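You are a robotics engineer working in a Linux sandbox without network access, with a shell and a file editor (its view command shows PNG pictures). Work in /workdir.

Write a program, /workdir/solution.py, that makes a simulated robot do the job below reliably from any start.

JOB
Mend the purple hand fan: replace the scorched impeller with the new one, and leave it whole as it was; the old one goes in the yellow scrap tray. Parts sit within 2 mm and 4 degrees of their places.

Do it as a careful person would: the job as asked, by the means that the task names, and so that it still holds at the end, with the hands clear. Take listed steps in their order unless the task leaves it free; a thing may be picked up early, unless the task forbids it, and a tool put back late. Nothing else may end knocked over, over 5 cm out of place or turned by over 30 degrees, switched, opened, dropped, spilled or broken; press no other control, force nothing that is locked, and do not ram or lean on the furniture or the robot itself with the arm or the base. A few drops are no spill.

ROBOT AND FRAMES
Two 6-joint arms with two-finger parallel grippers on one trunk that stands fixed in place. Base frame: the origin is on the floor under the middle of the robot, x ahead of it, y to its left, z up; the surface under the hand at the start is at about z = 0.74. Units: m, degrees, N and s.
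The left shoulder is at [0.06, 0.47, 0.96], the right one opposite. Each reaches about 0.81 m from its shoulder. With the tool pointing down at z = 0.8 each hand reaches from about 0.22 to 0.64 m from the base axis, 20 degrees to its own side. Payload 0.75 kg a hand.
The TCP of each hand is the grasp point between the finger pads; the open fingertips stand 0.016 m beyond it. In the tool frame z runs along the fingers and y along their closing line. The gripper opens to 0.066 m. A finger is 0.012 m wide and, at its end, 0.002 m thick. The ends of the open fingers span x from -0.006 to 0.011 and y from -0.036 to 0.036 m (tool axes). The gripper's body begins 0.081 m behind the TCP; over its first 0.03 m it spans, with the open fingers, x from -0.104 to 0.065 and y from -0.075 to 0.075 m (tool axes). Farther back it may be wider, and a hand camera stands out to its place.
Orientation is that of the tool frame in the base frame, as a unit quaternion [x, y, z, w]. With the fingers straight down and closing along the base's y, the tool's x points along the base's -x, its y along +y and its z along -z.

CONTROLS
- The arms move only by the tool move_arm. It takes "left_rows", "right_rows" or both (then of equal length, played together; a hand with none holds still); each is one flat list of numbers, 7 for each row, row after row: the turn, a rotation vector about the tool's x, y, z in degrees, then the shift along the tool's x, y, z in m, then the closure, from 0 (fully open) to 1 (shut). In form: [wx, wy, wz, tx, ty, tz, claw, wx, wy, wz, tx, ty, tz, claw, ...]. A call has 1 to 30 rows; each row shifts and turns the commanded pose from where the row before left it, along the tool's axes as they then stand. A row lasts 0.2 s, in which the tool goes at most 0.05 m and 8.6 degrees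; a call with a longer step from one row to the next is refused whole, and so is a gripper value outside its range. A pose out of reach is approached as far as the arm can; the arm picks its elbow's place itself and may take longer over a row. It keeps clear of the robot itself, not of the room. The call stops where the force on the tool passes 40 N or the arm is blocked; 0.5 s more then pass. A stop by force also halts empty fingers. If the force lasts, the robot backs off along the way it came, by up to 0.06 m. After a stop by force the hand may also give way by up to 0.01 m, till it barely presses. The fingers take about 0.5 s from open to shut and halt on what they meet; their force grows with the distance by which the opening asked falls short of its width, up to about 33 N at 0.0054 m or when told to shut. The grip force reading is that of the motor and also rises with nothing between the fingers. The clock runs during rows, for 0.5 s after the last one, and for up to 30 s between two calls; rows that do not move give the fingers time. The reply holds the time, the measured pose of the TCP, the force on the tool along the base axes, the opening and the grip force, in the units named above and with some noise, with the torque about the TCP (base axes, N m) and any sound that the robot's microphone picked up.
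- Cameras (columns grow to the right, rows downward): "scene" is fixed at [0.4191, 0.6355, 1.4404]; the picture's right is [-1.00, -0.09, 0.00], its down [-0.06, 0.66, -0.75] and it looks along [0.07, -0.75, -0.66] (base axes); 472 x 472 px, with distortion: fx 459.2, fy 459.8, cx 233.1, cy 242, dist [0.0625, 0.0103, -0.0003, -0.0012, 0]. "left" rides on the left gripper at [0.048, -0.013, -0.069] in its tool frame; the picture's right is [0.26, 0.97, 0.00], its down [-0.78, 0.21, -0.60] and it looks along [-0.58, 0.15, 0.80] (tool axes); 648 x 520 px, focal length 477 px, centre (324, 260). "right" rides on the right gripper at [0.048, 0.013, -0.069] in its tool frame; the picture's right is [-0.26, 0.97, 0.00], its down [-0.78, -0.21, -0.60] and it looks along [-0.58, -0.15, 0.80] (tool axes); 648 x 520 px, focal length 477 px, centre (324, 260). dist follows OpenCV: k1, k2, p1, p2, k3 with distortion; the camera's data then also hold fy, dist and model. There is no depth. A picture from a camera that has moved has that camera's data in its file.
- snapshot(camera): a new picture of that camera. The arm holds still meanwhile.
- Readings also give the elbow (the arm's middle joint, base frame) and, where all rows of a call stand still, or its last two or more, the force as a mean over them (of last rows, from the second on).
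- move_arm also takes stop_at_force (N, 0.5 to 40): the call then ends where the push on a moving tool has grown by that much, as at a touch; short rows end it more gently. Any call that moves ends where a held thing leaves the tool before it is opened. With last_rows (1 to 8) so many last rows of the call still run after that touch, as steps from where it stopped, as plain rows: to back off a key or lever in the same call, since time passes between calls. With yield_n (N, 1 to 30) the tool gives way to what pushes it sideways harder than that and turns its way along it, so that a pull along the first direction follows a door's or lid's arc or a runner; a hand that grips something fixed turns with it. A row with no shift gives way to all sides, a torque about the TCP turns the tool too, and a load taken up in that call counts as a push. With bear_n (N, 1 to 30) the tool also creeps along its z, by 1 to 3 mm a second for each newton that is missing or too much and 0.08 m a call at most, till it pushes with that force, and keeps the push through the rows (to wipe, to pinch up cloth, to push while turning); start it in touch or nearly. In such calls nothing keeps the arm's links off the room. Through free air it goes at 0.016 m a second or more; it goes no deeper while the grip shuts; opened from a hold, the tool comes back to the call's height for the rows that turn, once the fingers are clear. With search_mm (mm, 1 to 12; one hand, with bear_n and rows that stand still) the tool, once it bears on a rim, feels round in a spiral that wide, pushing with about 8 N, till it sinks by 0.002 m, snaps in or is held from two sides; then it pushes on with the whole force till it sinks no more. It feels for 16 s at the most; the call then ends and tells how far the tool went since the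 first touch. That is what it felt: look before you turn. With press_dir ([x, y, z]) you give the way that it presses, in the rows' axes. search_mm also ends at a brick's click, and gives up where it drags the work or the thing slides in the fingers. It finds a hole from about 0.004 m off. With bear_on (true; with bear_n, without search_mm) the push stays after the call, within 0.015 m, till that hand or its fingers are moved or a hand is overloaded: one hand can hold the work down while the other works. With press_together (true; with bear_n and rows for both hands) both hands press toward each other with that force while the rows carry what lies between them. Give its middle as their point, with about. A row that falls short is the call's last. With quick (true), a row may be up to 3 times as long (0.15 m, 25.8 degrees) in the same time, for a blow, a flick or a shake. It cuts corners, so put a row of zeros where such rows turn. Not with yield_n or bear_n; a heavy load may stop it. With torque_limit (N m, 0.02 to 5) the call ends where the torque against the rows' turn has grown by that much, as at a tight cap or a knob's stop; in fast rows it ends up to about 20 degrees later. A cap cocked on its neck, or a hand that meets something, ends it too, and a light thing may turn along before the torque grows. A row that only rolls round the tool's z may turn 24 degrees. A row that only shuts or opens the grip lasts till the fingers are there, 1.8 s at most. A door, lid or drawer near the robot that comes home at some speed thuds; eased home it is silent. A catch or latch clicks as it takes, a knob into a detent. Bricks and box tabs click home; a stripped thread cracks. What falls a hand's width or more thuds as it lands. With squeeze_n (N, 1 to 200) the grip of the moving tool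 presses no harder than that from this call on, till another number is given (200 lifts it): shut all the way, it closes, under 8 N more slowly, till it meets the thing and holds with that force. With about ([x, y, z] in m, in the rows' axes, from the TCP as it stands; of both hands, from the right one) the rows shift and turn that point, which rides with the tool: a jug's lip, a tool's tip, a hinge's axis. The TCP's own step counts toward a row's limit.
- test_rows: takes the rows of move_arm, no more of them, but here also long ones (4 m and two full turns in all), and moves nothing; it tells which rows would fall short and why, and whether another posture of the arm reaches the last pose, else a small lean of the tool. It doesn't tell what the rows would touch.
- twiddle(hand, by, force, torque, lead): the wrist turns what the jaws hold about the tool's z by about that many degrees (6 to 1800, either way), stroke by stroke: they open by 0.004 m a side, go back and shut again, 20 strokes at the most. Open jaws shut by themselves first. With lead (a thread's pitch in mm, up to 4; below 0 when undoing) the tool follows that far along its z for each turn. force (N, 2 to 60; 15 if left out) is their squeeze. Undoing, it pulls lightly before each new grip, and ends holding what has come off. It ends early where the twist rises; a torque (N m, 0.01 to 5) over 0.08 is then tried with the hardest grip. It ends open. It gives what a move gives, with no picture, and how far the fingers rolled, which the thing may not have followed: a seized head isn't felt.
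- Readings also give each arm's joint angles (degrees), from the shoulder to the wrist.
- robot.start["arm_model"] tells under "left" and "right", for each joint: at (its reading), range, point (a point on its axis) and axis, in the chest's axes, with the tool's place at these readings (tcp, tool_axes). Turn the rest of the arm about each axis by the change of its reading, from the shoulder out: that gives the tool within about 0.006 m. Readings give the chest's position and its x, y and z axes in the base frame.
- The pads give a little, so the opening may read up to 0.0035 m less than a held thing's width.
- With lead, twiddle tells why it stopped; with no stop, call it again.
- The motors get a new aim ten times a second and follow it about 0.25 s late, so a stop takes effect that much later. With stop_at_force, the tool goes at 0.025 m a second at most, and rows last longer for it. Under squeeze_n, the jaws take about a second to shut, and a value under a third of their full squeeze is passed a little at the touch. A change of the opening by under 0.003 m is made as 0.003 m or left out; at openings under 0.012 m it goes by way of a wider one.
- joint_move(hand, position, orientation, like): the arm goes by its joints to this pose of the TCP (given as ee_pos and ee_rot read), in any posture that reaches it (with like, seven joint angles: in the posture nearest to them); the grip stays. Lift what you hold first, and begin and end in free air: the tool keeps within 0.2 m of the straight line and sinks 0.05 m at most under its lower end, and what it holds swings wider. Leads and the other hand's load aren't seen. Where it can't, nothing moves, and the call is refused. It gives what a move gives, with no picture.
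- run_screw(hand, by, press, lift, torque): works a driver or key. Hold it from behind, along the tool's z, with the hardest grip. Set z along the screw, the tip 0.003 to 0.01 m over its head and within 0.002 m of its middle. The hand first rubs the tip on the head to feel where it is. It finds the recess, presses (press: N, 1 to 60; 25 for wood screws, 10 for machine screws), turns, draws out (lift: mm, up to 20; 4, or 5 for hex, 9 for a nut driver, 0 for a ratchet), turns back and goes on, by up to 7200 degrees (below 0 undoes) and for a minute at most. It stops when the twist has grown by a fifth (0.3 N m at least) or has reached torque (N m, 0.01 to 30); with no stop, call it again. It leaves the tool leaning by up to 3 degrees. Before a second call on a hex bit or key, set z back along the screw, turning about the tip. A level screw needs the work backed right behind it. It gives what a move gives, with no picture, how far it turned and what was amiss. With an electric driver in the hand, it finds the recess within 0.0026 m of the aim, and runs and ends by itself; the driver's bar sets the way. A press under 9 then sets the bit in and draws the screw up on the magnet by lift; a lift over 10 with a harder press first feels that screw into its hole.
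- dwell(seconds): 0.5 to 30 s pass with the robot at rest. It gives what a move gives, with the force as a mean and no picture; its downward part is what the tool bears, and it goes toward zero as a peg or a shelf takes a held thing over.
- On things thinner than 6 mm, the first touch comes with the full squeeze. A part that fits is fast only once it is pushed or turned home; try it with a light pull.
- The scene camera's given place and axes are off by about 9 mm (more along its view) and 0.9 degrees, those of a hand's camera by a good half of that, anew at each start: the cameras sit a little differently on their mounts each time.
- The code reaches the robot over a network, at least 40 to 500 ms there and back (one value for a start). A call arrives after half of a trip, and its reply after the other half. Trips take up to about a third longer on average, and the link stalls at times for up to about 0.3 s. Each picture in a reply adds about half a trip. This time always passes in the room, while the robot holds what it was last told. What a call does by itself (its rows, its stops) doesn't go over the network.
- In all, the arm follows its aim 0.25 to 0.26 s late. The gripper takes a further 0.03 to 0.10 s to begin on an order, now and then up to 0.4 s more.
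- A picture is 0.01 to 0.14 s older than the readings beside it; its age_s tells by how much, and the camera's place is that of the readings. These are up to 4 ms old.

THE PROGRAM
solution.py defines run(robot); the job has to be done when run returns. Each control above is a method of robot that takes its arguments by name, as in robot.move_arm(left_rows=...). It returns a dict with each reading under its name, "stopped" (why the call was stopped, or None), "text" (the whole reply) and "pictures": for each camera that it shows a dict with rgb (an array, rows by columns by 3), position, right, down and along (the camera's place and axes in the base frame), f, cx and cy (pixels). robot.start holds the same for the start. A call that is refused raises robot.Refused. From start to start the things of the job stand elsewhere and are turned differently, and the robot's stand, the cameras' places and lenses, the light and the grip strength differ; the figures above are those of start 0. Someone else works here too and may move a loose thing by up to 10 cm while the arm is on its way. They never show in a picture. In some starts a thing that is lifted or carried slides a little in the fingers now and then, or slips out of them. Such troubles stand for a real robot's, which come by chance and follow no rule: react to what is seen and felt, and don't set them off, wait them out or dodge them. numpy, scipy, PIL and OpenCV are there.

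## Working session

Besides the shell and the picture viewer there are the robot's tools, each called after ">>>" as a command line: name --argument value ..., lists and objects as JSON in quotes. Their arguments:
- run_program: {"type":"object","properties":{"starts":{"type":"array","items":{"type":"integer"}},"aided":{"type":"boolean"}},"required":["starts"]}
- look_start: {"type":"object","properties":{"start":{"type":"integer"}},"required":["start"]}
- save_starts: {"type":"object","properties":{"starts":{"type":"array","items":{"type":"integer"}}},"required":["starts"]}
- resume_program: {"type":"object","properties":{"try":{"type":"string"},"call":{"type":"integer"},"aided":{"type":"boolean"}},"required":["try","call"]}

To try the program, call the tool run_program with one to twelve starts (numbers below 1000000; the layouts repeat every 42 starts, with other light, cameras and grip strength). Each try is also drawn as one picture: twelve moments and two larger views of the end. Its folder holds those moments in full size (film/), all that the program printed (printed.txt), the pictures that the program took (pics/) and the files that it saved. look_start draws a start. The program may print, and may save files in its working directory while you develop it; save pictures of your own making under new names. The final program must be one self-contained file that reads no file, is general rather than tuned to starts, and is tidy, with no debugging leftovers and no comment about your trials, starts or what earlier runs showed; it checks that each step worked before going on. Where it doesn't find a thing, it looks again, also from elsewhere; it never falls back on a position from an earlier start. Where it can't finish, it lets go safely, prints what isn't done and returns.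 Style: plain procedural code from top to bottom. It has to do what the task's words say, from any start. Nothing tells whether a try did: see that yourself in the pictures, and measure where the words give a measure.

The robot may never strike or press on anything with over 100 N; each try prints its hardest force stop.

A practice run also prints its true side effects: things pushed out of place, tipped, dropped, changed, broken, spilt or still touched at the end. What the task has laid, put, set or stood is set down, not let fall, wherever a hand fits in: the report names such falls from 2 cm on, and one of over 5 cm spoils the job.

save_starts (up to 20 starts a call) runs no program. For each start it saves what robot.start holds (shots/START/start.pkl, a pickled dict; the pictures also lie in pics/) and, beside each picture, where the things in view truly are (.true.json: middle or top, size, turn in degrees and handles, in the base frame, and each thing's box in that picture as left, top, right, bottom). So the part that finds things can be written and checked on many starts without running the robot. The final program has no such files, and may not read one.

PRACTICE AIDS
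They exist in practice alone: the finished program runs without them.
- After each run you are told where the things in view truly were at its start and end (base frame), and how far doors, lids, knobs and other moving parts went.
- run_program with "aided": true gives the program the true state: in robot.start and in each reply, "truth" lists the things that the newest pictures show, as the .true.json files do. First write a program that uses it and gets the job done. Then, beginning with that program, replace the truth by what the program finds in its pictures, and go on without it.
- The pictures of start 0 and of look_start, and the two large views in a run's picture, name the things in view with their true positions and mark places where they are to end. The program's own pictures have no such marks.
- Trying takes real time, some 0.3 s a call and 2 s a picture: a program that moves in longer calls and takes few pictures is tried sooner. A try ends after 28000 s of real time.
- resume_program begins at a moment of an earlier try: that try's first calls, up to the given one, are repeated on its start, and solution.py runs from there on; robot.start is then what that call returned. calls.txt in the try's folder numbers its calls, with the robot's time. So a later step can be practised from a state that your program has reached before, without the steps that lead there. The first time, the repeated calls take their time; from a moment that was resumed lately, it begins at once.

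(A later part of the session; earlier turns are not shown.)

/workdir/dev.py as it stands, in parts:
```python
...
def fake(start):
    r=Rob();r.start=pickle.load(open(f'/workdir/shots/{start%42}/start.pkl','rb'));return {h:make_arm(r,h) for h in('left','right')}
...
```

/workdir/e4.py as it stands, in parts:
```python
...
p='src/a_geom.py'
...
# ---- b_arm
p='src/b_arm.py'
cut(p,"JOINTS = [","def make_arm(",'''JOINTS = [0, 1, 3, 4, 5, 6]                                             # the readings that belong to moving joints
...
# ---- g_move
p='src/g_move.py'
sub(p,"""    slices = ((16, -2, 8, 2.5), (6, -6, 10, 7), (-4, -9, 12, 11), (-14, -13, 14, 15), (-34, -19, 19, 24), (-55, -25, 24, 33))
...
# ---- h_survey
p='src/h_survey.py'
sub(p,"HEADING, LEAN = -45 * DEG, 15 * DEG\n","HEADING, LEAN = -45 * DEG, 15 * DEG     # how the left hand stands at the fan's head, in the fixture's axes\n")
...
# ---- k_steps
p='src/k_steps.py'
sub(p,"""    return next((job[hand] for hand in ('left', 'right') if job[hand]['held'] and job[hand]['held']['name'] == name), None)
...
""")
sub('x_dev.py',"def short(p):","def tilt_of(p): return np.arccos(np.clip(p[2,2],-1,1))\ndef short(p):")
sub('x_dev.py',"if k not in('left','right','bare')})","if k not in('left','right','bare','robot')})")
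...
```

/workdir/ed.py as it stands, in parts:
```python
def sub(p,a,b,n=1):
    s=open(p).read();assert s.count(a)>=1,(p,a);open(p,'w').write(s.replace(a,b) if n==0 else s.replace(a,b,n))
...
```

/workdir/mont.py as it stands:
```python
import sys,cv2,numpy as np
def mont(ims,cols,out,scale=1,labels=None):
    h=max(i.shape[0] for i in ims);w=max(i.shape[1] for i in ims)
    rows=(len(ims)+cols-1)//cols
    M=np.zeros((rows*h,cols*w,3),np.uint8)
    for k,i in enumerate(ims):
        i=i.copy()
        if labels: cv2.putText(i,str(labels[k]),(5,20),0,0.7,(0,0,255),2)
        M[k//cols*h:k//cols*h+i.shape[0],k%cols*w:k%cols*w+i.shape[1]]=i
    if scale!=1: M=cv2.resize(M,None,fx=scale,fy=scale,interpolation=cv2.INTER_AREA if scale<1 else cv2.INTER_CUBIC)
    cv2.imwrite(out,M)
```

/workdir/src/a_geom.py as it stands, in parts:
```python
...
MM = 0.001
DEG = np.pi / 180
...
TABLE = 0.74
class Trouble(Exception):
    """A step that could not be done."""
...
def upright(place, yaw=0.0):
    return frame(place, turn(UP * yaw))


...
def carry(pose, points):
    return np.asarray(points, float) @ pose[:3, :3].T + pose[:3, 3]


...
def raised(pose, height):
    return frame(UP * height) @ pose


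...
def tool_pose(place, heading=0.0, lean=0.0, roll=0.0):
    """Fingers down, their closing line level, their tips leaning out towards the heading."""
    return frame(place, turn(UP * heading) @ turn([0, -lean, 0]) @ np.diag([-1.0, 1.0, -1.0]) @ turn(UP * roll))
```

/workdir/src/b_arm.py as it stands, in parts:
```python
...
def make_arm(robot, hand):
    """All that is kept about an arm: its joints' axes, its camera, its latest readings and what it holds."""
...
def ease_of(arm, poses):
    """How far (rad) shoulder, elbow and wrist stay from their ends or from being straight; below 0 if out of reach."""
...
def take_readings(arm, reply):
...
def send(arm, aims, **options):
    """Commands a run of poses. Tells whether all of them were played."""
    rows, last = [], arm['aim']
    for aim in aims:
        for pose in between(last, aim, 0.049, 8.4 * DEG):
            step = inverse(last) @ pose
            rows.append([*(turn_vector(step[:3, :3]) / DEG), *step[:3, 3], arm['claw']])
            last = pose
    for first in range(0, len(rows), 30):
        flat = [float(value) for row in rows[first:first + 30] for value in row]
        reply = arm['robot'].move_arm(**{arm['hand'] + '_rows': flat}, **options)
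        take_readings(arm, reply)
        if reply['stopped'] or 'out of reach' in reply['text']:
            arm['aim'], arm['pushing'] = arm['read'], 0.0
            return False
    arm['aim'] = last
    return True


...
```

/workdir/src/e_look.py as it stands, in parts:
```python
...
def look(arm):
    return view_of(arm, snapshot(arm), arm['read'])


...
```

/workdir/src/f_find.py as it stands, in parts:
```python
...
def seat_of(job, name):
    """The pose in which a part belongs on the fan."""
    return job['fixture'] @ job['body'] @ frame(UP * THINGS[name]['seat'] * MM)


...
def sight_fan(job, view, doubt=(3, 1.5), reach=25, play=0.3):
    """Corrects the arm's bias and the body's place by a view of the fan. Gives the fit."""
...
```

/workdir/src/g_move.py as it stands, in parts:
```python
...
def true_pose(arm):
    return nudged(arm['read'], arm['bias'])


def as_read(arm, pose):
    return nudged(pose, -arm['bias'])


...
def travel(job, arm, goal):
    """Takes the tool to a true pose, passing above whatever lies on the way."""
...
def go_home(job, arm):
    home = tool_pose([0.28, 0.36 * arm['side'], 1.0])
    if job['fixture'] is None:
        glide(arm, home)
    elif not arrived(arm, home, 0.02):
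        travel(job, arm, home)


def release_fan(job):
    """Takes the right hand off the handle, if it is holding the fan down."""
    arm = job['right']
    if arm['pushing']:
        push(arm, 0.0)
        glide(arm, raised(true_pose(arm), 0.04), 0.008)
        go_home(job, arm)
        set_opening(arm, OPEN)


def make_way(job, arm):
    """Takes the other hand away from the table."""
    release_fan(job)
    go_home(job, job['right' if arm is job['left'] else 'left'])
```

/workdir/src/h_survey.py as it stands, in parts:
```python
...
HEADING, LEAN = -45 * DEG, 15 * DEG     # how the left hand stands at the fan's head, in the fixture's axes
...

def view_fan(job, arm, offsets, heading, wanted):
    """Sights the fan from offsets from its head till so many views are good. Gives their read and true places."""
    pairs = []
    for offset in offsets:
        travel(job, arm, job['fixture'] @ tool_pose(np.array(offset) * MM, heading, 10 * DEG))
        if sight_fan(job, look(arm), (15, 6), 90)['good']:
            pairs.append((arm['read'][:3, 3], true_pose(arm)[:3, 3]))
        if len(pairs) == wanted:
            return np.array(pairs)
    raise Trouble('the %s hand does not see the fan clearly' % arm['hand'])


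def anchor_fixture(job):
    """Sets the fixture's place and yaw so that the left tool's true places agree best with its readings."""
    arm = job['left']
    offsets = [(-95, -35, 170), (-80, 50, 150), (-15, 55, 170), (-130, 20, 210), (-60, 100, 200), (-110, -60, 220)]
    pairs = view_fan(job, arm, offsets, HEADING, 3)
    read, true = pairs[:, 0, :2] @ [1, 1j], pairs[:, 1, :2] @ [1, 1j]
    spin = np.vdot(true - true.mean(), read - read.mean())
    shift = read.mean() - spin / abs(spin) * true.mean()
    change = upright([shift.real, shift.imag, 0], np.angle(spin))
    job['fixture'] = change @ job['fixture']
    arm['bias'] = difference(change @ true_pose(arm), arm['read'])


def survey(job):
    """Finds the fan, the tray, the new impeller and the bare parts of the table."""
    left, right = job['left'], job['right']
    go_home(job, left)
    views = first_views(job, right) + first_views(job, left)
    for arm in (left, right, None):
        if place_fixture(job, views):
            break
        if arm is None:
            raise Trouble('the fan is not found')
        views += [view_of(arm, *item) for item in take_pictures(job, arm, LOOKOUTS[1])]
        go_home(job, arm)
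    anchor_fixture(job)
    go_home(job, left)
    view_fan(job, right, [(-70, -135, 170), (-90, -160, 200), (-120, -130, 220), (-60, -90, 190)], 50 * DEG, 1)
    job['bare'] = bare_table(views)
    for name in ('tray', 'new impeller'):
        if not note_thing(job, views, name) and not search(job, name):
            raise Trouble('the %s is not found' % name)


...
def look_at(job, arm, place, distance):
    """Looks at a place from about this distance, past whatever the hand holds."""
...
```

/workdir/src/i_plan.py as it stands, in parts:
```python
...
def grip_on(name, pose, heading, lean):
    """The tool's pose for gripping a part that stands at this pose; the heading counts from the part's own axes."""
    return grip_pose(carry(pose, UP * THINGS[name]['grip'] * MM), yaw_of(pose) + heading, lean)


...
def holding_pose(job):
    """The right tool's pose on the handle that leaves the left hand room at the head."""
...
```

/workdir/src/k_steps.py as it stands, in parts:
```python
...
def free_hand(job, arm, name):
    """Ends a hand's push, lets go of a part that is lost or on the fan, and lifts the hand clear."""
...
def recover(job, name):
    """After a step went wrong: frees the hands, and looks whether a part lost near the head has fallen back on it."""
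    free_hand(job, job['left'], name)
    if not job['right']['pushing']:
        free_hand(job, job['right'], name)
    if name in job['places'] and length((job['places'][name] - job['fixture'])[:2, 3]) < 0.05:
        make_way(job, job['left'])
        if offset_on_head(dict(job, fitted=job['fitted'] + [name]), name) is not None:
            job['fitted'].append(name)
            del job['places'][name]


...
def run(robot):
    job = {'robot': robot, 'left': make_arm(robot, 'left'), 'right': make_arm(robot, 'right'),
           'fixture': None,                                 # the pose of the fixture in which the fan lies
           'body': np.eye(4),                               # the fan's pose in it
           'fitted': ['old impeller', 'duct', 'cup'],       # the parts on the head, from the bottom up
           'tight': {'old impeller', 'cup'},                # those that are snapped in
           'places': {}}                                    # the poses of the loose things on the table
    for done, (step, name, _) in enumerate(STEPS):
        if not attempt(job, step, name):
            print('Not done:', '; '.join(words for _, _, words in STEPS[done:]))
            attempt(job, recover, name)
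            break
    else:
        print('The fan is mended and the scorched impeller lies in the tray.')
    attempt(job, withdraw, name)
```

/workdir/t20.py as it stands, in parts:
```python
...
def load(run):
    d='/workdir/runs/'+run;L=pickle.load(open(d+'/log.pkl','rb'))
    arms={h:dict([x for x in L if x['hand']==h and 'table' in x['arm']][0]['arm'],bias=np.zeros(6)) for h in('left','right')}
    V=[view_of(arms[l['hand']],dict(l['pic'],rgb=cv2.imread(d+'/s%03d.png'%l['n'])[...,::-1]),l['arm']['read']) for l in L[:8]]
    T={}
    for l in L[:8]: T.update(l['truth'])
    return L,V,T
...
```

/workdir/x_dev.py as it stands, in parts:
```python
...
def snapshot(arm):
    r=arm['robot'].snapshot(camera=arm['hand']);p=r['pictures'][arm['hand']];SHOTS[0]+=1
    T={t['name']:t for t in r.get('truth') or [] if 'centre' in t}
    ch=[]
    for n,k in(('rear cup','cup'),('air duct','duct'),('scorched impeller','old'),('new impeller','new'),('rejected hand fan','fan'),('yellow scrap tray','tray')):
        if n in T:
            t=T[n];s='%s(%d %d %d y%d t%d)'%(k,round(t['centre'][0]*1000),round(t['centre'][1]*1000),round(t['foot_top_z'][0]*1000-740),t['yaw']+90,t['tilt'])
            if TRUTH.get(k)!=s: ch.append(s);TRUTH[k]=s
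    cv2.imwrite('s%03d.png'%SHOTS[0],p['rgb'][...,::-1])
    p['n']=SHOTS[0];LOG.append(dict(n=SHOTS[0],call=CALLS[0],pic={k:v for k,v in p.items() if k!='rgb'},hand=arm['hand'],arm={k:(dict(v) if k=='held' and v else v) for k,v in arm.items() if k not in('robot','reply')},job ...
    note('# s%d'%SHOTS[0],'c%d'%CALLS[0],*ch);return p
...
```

```bash
cd /workdir && sed -n 12,26p runs/022_start63/notes.txt | cut -c1-200; echo ...; sed -n 345,386p runs/022_start63/notes.txt | cut -c1-200; echo ...; sed -n 470,495p runs/022_start63/notes.txt | cut -c1-200
```

```text
  > l c11 t18 tip [274.5 358.5 247. ] F [ 4.  -3.2  2.2]  w66.0   
  * anchor_fixture 
    > l c12 t22 tip [326.3  98.5 151.3] F [-3.   4.7  0.9]  w66.0   
    # s5 c13
    = sight_fan True bias [10.9 -7.6  0.4 -3.7  6.1  2.7] body [-0.4  0.2 -0. ] off [-0.1 -0.1 -0.   0.   0.1 -0.1] [97 92 95] [62, 45, 93]
    > l c14 t24 tip [349.8 178.  136.4] F [ 2.8 -5.  -1.3]  w66.0   
    # s6 c15
    = sight_fan True bias [ 21.1 -10.6   0.2  -4.2   5.3   3.3] body [-0.5  0.2  0. ] off [-0.  -0.   0.   0.  -0.1 -0.1] [100  94  96] [66, 46, 128]
    > l c16 t27 tip [414.6 177.1 153.5] F [-5.1  3.6 -0.2]  w66.0   
    # s7 c17
    = sight_fan True bias [ 20.7 -18.6   0.3  -4.9   5.    2.6] body [-0.5  0.5  0.1] off [-0.  -0.   0.   0.2 -0.  -0.1] [98 96 93] [40, 22, 126]
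  = anchor_fixture [409.3 138.1   0. ] y0.4 t0.0
  > l c18 t30 tip [276.2 359.1 247.8] F [ 3.3 -2.   1.2]  w66.0   
  > r c19 t33 tip [340.9   0.6 154.4] F [-4.8 -8.3 -0.3]  w66.0   
  # s8 c20
...
        > l c224 t350 tip [303.9 149.   49.3] F [-2.9  4.8  1.9]  w66.0   
        # s43 c225
        = match_thing s43 cup [302.9 143.1  -0. ] y-8.4 t0.8 0.94
        > l c226 t352 tip [304.  143.4  38.3] F [-1.3  3.2  1.6]  w66.0   
        # s44 c227
        = match_thing s44 cup [302.3 142.7  -0.1] y-8.6 t0.9 0.96
        > l c228 t354 tip [304.2 141.6  38.7] F [0.9 0.8 2. ]  w66.0   
        > l c229 t355 tip [302.1 142.5  37.5] F [ 1.8 -1.2  1.2]  w66.0   
        * lower left  
          > l c230 t357 tip [300.5 143.   24.1] F [ 0.2 -1.7  1.7]  w66.0   
          > l c231 t359 tip [304.3 144.5  15.5] F [ 1.2 -1.4  2.9]  w66.0   
          > l c232 t361 tip [302.6 145.4   8.5] F [-0.9  1.4  1.4]  w66.0   
        = lower None
        > l c233 t362 tip [302.7 142.6   7.8] F [-0.8  0.9  1.6]  w66.0   
        > l c234 t364 tip [303.  143.1   7.8] F [-1.2  1.9  3.3]  w59.3 {'squeeze_n': 28}  
      > l c235 t366 tip [303.9 142.5  31.2] F [ 0.3 -0.4 -3.6]  w59.3   
      # s45 c236 cup(302 155 23 y-8 t0)
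      = sight_held True in hand [ 5.7 -0.2 23.5]; world [303.5 142.8  23.2] y-8.8 t1.5
  * insert  cup
    > l c237 t368 tip [302.8 143.9  86.7] F [ 1.  -0.3 -4.7]  w59.3   
    > l c238 t370 tip [406.7 139.8  85.5] F [-4.2  4.6  1.6]  w59.3   
    # s46 c239 cup(402 149 77 y-1 t1)
    = sight_held True in hand [ 5.7 -0.2 23.5]; world [406.1 140.2  77.6] y-0.5 t0.4
    = sight_fan True bias [ 3.8  1.1  1.3 -4.   5.  11.2] body [ 0.3 -0.3 -0.7] off [0. 0. 0. 0. 0. 0.] [100  50   0] [9, 2, 0]
    > l c240 t372 tip [411.1 136.9  80.5] F [-3.7  4.4  1.1]  w59.3   
    # s47 c241 cup(407 145 72 y-1 t1)
    = sight_held True in hand [ 5.7 -0.3 23.5]; world [410.6 137.3  72.6] y-0.2 t0.1
    = sight_fan True bias [ 4.2  1.   1.3 -4.1  4.9 11.2] body [ 0.3 -0.3 -0.7] off [0. 0. 0. 0. 0. 0.] [100  60   0] [7, 3, 0]
    > l c242 t376 tip [409.4 139.   55.6] F [-0.9 -0.1  1.1]  w59.3   
    > l c243 t377 tip [409.9 139.1  55.4] F [-3.3  3.8  3.1]  w59.3   
    > l c244 t378 tip [409.9 139.1  55.1] F [-2.6  3.7  0.5]  w59.3   
    > l c245 t380 tip [410.3 138.4  55. ] F [-3.1  3.1 -0.9]  w59.3   
    > l c246 t381 tip [411.2 137.   55.8] F [ 0.1 -1.  -1.2]  w59.3   
    > l c247 t382 tip [410.5 136.7  55.6] F [ 0.  -0.2 -3.2]  w59.3   
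    * lower left  
      > l c248 t384 tip [410.9 135.6  55.4] F [0.1 0.1 2.2]  w59.3   
      > l c249 t386 tip [410.1 138.7  51.4] F [-0.1  0.3  1.2]  w59.3   
      > l c250 t387 tip [410.1 137.9  50. ] F [-1.2  0.1  5.4]  w59.3   
      > l c251 t389 tip [410.7 137.4  50. ] F [-1.2  1.1  8.8]  w59.3   
    = lower 0.0
  * press_home left
    > l c252 t390 tip [410.8 137.3  49.9] F [ 0.8 -0.8 13.8]  w59.3   
...
    = sight_held True in hand [ 2.  -0.1 23.5]; world [409.8 139.1  72.2] y-0.7 t0.3
    = sight_fan True bias [ 6.5  1.4  0.9 -3.2  5.7 11.3] body [ 0.7 -0.9 -0.9] off [ 0.1  0.   0.  -0.   0.   0. ] [100  60 100] [9, 6, 1]
    > l c313 t487 tip [407.5 141.1  55.5] F [-0.1 -0.1  2.4]  w59.3   
    > l c314 t488 tip [408.7 140.7  55.5] F [0.7 0.3 2.1]  w59.3   
    > l c315 t489 tip [408.5 140.1  54.7] F [-0.7  0.9  1.2]  w59.3   
    * lower left  
      > l c316 t491 tip [406.2 138.2  50.7] F [-0.5  1.7  1.1]  w59.3   
      > l c317 t492 tip [406.4 138.6  50.6] F [-2.8  1.6  0.7]  w59.3   
      > l c318 t494 tip [406.7 138.9  49.9] F [-5.2  2.   3.8]  w59.3   
      > l c319 t496 tip [407.9 138.   49.5] F [-4.3  1.1  8.1]  w59.3   
    = lower 0.6
  * press_home left
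    > l c320 t497 tip [407.8 138.   49.2] F [-2.7 -0.7 10.8]  w59.3   
    > l c321 t499 tip [407.7 138.   48.8] F [-4.3  1.2 14. ]  w59.3   
    > l c322 t501 tip [407.7 138.1  48.7] F [-0.9 -2.  15.1]  w59.3   
    > l c323 t502 tip [407.4 138.4  48.7] F [-1.9 -1.5 16.4]  w59.3   
    > l c324 t504 tip [407.2 138.6  48.6] F [-0.5 -1.4 17.9]  w59.3   
    > l c325 t505 tip [407.3 138.5  48.3] F [ 2.7 -6.1 20.2]  w59.3   ['heard: snap']
    > l c326 t509 tip [407.5 138.5  48.1] F [-3.7  0.1  5.7]  w59.3   
  * let_go left
    > l c327 t510 tip [407.4 138.4  48.2] F [ 0.2 -1.7  2.3]  w59.3   
    > l c328 t511 tip [407.  140.1  47.8] F [ 0.1 -0.6 -1.1]  w66.0   
    > l c329 t514 tip [407.2 139.5  88.5] F [-1.3 -0.9 -4.8]  w66.0   
  > l c330 t515 tip [410.2 138.   93.4] F [-4.8  4.4  0.5]  w66.0   
  # s55 c331 cup(405 146 42 y-1 t0) duct(405 145 39 y0 t0) new(405 146 44 y206 t0) fan(405 89 6 y0 t0)
  = sight_fan True bias [ 6.7  0.5  1.5 -3.5  6.2 11.1] body [ 0.5 -0.7 -0.9] off [-0.   0.7  0.1  1.3  1.2  0.4] [86 90 94] [19, 18, 95]
```

```bash
cd /workdir && cat > t24.py <<'E'
from dev import *
A=fake(0);L,R=A['left'],A['right']
def ez(arm,p): return ease_of(arm,np.array([p]))[0]/DEG
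for x in (.305,.355,.405,.455,.505,.555):
  for y in (-.055,-.005,.045,.095,.145,.195,.245):
    fx=upright([x,y,TABLE]);job=dict(left=L,right=R,fixture=fx,body=np.eye(4),fitted=['old impeller','duct','cup'],places={})
    l=[ez(L,fx@tool_pose(np.array(o)*MM,HEADING,10*DEG)) for o in [(-95, -35, 170), (-80, 50, 150), (-15, 55, 170), (-130, 20, 210), (-60, 100, 200), (-110, -60, 220)]]
    r=[ez(R,fx@tool_pose(np.array(o)*MM,50*DEG,10*DEG)) for o in [(-70, -135, 170), (-90, -160, 200), (-120, -130, 220), (-60, -90, 190)]]
    g=[ez(L,raised(grip_on('cup',seat_of(job,'cup'),HEADING,LEAN),h)) for h in (0,.05)]
    try: p=holding_pose(job);h='%.0f/%.0f lean %.0f hd %.0f'%(ez(R,p),ez(R,raised(p,.07)),np.arccos(-p[2,2])/DEG,np.arctan2(p[1,2],p[0,2])/DEG)
    except Trouble: h='NONE'
    print(x,y,'L',np.round(l).astype(int),'grip',np.round(g).astype(int),'R',np.round(r).astype(int),'hold',h)
E
python3 t24.py
```

```text
0.305 -0.055 L [26 42 40 42 53 -1] grip [24 28] R [39 45 49 44] hold 35/36 lean 50 hd 100
0.305 -0.005 L [38 44 48 52 49 35] grip [32 37] R [41 45 50 47] hold -52/33 lean 50 hd 100
0.305 0.045 L [47 40 45 52 47 46] grip [27 35] R [44 47 52 51] hold 29/30 lean 50 hd 100
0.305 0.095 L [46 37 42 49 45 55] grip [22 30] R [48 50 56 44] hold 26/28 lean 50 hd 100
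0.305 0.145 L [42 35 39 48 45 53] grip [17 26] R [42 50 46 33] hold -35/16 lean 50 hd 90
0.305 0.195 L [40 34 38 48 46 51] grip [13 23] R [32 40 35 11] hold -23/5 lean 50 hd 80
0.305 0.245 L [39 34 38 49 47 49] grip [10 21] R [ 14  28   4 -10] hold 3/9 lean 50 hd 80
0.355 -0.055 L [ 22  39  35  40  49 -10] grip [19 23] R [40 45 49 46] hold 37/40 lean 50 hd 100
0.355 -0.005 L [34 46 44 49 51 30] grip [28 33] R [42 46 50 49] hold 34/37 lean 50 hd 100
0.355 0.045 L [44 41 47 53 48 43] grip [30 37] R [45 48 53 48] hold 31/34 lean 50 hd 100
0.355 0.095 L [47 38 44 50 46 52] grip [25 32] R [47 51 53 40] hold 21/22 lean 50 hd 90
0.355 0.145 L [43 35 41 48 45 53] grip [20 28] R [39 46 44 29] hold 19/21 lean 50 hd 90
0.355 0.195 L [40 34 40 47 45 51] grip [16 25] R [ 28  37  32 -10] hold 7/11 lean 50 hd 80
0.355 0.245 L [39 33 39 48 46 49] grip [13 23] R [-10  19 -10 -10] hold 10/15 lean 50 hd 80
0.405 -0.055 L [  7  35  29  36  44 -10] grip [12 16] R [41 46 49 48] hold 33/35 lean 50 hd 90
0.405 -0.005 L [30 43 38 46 52 19] grip [23 27] R [44 47 51 51] hold 30/32 lean 50 hd 90
0.405 0.045 L [40 43 45 54 49 38] grip [30 35] R [47 50 54 44] hold 27/29 lean 50 hd 90
0.405 0.095 L [48 40 46 50 47 48] grip [29 36] R [43 50 49 34] hold 15/17 lean 50 hd 80
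0.405 0.145 L [45 37 44 48 46 55] grip [24 32] R [34 42 40 18] hold 13/16 lean 50 hd 80
0.405 0.195 L [42 35 42 47 45 52] grip [20 29] R [ 22  32  22 -10] hold 13/17 lean 50 hd 80
0.405 0.245 L [40 34 41 47 46 50] grip [18 27] R [-10  -1 -10 -10] hold 8/15 lean 50 hd 70
0.455 -0.055 L [-10  29  18  30  38 -10] grip [-10 -10] R [44 47 51 51] hold 28/30 lean 50 hd 80
0.455 -0.005 L [ 24  38  31  41  46 -10] grip [16 19] R [47 49 53 45] hold 25/26 lean 50 hd 80
0.455 0.045 L [35 45 39 50 52 33] grip [24 29] R [45 52 52 37] hold 22/24 lean 50 hd 80
0.455 0.095 L [43 42 45 52 50 43] grip [31 36] R [37 45 44 27] hold 9/11 lean 50 hd 70
0.455 0.145 L [47 40 47 49 48 51] grip [29 36] R [ 27  36  34 -10] hold 7/11 lean 50 hd 70
0.455 0.195 L [44 37 45 48 47 53] grip [25 33] R [ -7  21   4 -10] hold 10/15 lean 50 hd 70
0.455 0.245 L [42 36 44 47 47 51] grip [23 31] R [-10 -10 -10 -10] hold 1/7 lean 50 hd 60
0.505 -0.055 L [-10  21 -10  15  30 -10] grip [-10 -10] R [48 50 53 45] hold 22/24 lean 50 hd 70
0.505 -0.005 L [  2  31  20  35  39 -10] grip [ 3 -3] R [45 52 54 38] hold 19/20 lean 50 hd 70
0.505 0.045 L [28 39 31 44 46 17] grip [16 20] R [38 46 46 30] hold 16/18 lean 50 hd 70
0.505 0.095 L [37 45 38 52 51 36] grip [24 28] R [30 38 38  5] hold 13/17 lean 50 hd 70
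0.505 0.145 L [44 43 43 52 51 45] grip [30 34] R [ 14  29  21 -10] hold 12/19 lean 50 hd 70
0.505 0.195 L [47 41 47 49 50 52] grip [31 38] R [-10 -10 -10 -10] hold 2/9 lean 50 hd 70
0.505 0.245 L [45 39 48 48 49 53] grip [29 36] R [-10 -10 -10 -10] hold NONE
0.555 -0.055 L [-10 -10 -10 -10   6 -10] grip [-10 -10] R [43 50 53 37] hold 24/28 lean 50 hd 70
0.555 -0.005 L [-10  23 -10  24  30 -10] grip [-10 -10] R [37 45 47 29] hold 21/25 lean 50 hd 70
0.555 0.045 L [ 13  32  16  37  37 -10] grip [  2 -10] R [30 38 39  9] hold 17/24 lean 50 hd 70
0.555 0.095 L [29 38 28 45 43 23] grip [15 18] R [ 17  30  27 -10] hold 11/18 lean 50 hd 70
0.555 0.145 L [37 44 34 52 48 38] grip [22 26] R [-10   4 -10 -10] hold 2/9 lean 50 hd 70
0.555 0.195 L [44 45 39 52 52 45] grip [27 31] R [-10 -10 -10 -10] hold NONE
0.555 0.245 L [49 43 42 51 53 51] grip [30 35] R [-10 -10 -10 -10] hold NONE
```

```bash
cd /workdir && cat ed.py; cp -r src v/src_022 && cat > e5.py <<'E'
from ed import *
def rep(p,a,b):
    s=open(p).read();assert s.count(a)==1,(p,a,s.count(a));open(p,'w').write(s.replace(a,b))
s=open('src/h_survey.py').read()
a=s.index('def view_fan(');b=s.index("    read, true = pairs")
s=s[:a]+'''def anchor_fixture(job):
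    """Sets the fixture's place and yaw so that the left tool's true places agree best with its readings."""
    arm, pairs = job['left'], []
    for offset in ((-95, -35, 170), (-80, 50, 150), (-15, 55, 170), (-130, 20, 210), (-60, 100, 200), (-110, -60, 220)):
        pose = job['fixture'] @ tool_pose(np.array(offset) * MM, HEADING, 10 * DEG)
        if len(pairs) < 3 and ease_of(arm, as_read(arm, pose[None]))[0] > 6 * DEG:
            travel(job, arm, pose)
            if sight_fan(job, look(arm), (15, 6), 90)['good']:
                pairs.append((arm['read'][:2, 3], true_pose(arm)[:2, 3]))
    if len(pairs) < 3:
        raise Trouble('the left hand does not see the fan clearly')
    read, true = (np.array(pairs) @ [1, 1j]).T
'''+s[s.index("    spin = np.vdot"):]
s=s.replace('''    view_fan(job, right, [(-70, -135, 170), (-90, -160, 200), (-120, -130, 220), (-60, -90, 190)], 50 * DEG, 1)
''','''    neck = carry(job['fixture'], [0, -0.03, 0.03])
    if not any(sight_fan(job, look_at(job, right, neck, far), (15, 6), 90)['good'] for far in (0.27, 0.33, 0.22)):
        raise Trouble('the right hand does not see the fan clearly')
''')
open('src/h_survey.py','w').write(s)
rep('src/b_arm.py','''            arm['aim'], arm['pushing'] = arm['read'], 0.0
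''','''            take_readings(arm['other'], reply)
            arm['aim'], arm['other']['aim'], arm['pushing'] = arm['read'], arm['other']['read'], 0.0
''')
rep('src/b_arm.py','''Tells whether all of them were played."""''','''Tells whether all were played; a stop sets both arms' aims to where they are."""''')
rep('src/k_steps.py','''    job = {'robot': robot, 'left': make_arm(robot, 'left'), 'right': make_arm(robot, 'right'),
''','''    left, right = make_arm(robot, 'left'), make_arm(robot, 'right')
    left['other'], right['other'] = right, left
    job = {'robot': robot, 'left': left, 'right': right,
''')
rep('src/k_steps.py','''    if not job['right']['pushing']:
        free_hand(job, job['right'], name)
''','''    release_fan(job)
    free_hand(job, job['right'], name)
''')
rep('src/g_move.py','''    go_home(job, job['right' if arm is job['left'] else 'left'])''','''    go_home(job, arm['other'])''')
s=open('x_dev.py').read()
s=s.replace("not in('robot','reply')","not in('robot','reply','other')")
open('x_dev.py','w').write(s)
E
python3 e5.py; grep -rn "out of reach" runs/*/notes.txt runs/*/printed.txt 2>/dev/null | cut -c1-420 | head -5; grep -n "c51 " runs/022_start60/notes.txt | cut -c200-900; python3 - <<'E'
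import pickle
M=pickle.load(open('/workdir/runs/022_start60/moves.pkl','rb'))
print([m['text'] for m in M if m['call']==51][0])
E
```

```text
def sub(p,a,b,n=1):
    s=open(p).read();assert s.count(a)>=1,(p,a);open(p,'w').write(s.replace(a,b) if n==0 else s.replace(a,b,n))
def cut(p,a,b,new):
    s=open(p).read();i=s.index(a);j=s.index(b,i) if b else len(s);open(p,'w').write(s[:i]+new+s[j:])
runs/017_start10/notes.txt:38:      > r c22 t36 tip [449.5 -31.5  85.8] F [-5.  -3.3  2.8]  w0.0   ['right hand out of reach, approached as far as the arm can: row 18 (row 18: joint 6 at its end (1 is at the shoulder); short by 0.007 m and 7.0 degrees)']
runs/017_start10/notes.txt:39:      !! Trouble the right arm was stopped: out of reach
runs/017_start10/notes.txt:49:      > r c28 t44 tip [457.4 -29.  100.1] F [-4.6 -2.4  2.8]  w0.0   ['right hand out of reach, approached as far as the arm can: row 1 (row 1: joint 6 at its end (1 is at the shoulder); short by 0.011 m and 3.0 degrees)']
runs/017_start10/notes.txt:50:      !! Trouble the right arm was stopped: out of reach
runs/017_start10/notes.txt:59:      > r c33 t52 tip [458.3 -28.2  99. ] F [-4.4 -3.1  1.6]  w0.0   ['right hand out of reach, approached as far as the arm can: row 1 (row 1: joint 6 at its end (1 is at the shoulder); short by 0.009 m and 4.0 degrees)']
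t hand): the held thing left the tool; the commanded pose is now the measured one']
clock: 87.8
left_ee_pos: [0.3416, 0.191, 0.7929]
left_ee_rot: [0.397, 0.911, -0.048, 0.1]
left_force: [-1.1, 0.6, 0.0]
left_wrist_torque: [0.01, -0.07, 0.0]
left_width: 0.0
left_grasp_force: 24.1
left_joint angles: [44.2, 20.8, 0.0, 119.8, 2.4, 26.8, -4.8]
left_elbow: [0.176, 0.3569, 1.2189]
right_ee_pos: [0.4576, 0.0657, 0.7988]
right_ee_rot: [0.18, 0.885, 0.419, 0.09]
right_force: [1.7, 1.5, 0.6]
right_wrist_torque: [0.03, 0.03, 0.0]
right_width: 0.0
right_grasp_force: 3.8
right_joint angles: [49.5, 51.8, 0.0, 73.5, 69.2, 14.0, 9.8]
right_elbow: [0.237, -0.2631, 1.0989]
left joints allow a turn about the tool's z of: [170.0, -180.0]
chest position: [0.0001, -0.0001, 0.9598]
chest axes: [[1.0, 0.0, 0.0], [0.0, 1.0, 0.0], [0.0, 0.0, 1.0]]
stopped in row 1 (left hand): the held thing left the tool; the commanded pose is now the measured one
```

```bash
cd /workdir && python3 - <<'E'
from ed import *
sub('src/b_arm.py','''        if reply['stopped'] or 'out of reach' in reply['text']:
            take_readings(arm['other'], reply)
            arm['aim'], arm['other']['aim'], arm['pushing'] = arm['read'], arm['other']['read'], 0.0
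''','''        if reply['stopped']:
            take_readings(arm['other'], reply)
            arm['other']['aim'] = arm['other']['read']
        if reply['stopped'] or 'out of reach' in reply['text']:
            arm['aim'], arm['pushing'] = arm['read'], 0.0
''')
E
cat > t25.py <<'E'
from dev import *
import __main__
A=fake(0);L,R=A['left'],A['right']
def ez(arm,p): return ease_of(arm,np.array([p]))[0]/DEG
import dev
got=[]
dev.travel=lambda job,arm,pose:got.append(pose)
dev.look=lambda arm:None
for x in (.355,.455,.505):
  for y in (-.005,.095,.195):
    fx=upright([x,y,TABLE]);job=dict(left=L,right=R,fixture=fx,body=np.eye(4),fitted=['old impeller','duct','cup'],places={})
    out=[]
    for far in (.27,.33,.22):
        got.clear();look_at(job,R,carry(fx,[0,-.03,.03]),far)
        p=got[0] if got else None
        out.append('NONE' if p is None else '%s lean %.0f ease %.0f'%(np.round((p[:3,3]-fx[:3,3])/MM).astype(int),np.arccos(-p[2,2])/DEG,ez(R,p)))
    print(x,y,out)
E
python3 t25.py; ./build.sh x_dev.py; awk 'length>120{print FILENAME": "FNR": "length}' src/*.py
```

```text
0.355 -0.005 ['[ -98 -123  156] lean 10 ease 39', '[-129 -153  198] lean 10 ease 45', '[-72 -98 122] lean 10 ease 36']
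0.355 0.095 ['[ -89 -132  156] lean 10 ease 46', '[-117 -165  198] lean 10 ease 49', '[ -65 -104  122] lean 10 ease 38']
0.355 0.195 ['[ -82 -138  156] lean 10 ease 30', '[-108 -172  198] lean 10 ease 41', '[ -60 -109  122] lean 10 ease 18']
0.455 -0.005 ['[-110 -109  156] lean 10 ease 44', '[-145 -134  198] lean 10 ease 48', '[-80 -87 122] lean 10 ease 42']
0.455 0.095 ['[-101 -119  156] lean 10 ease 37', '[-134 -148  198] lean 10 ease 48', '[-74 -95 122] lean 10 ease 28']
0.455 0.195 ['[-100 -136  144] lean 15 ease 24', '[-124 -158  198] lean 10 ease 29', '[ -76 -113  104] lean 20 ease 17']
0.505 -0.005 ['[-114 -102  156] lean 10 ease 45', '[-151 -125  198] lean 10 ease 50', '[-84 -83 122] lean 10 ease 36']
0.505 0.095 ['[-106 -113  156] lean 10 ease 31', '[-141 -140  198] lean 10 ease 42', '[-78 -91 122] lean 10 ease 20']
0.505 0.195 ['[-111 -138  131] lean 20 ease 22', '[-139 -163  182] lean 15 ease 30', '[ -84 -114   94] lean 25 ease 14']
```

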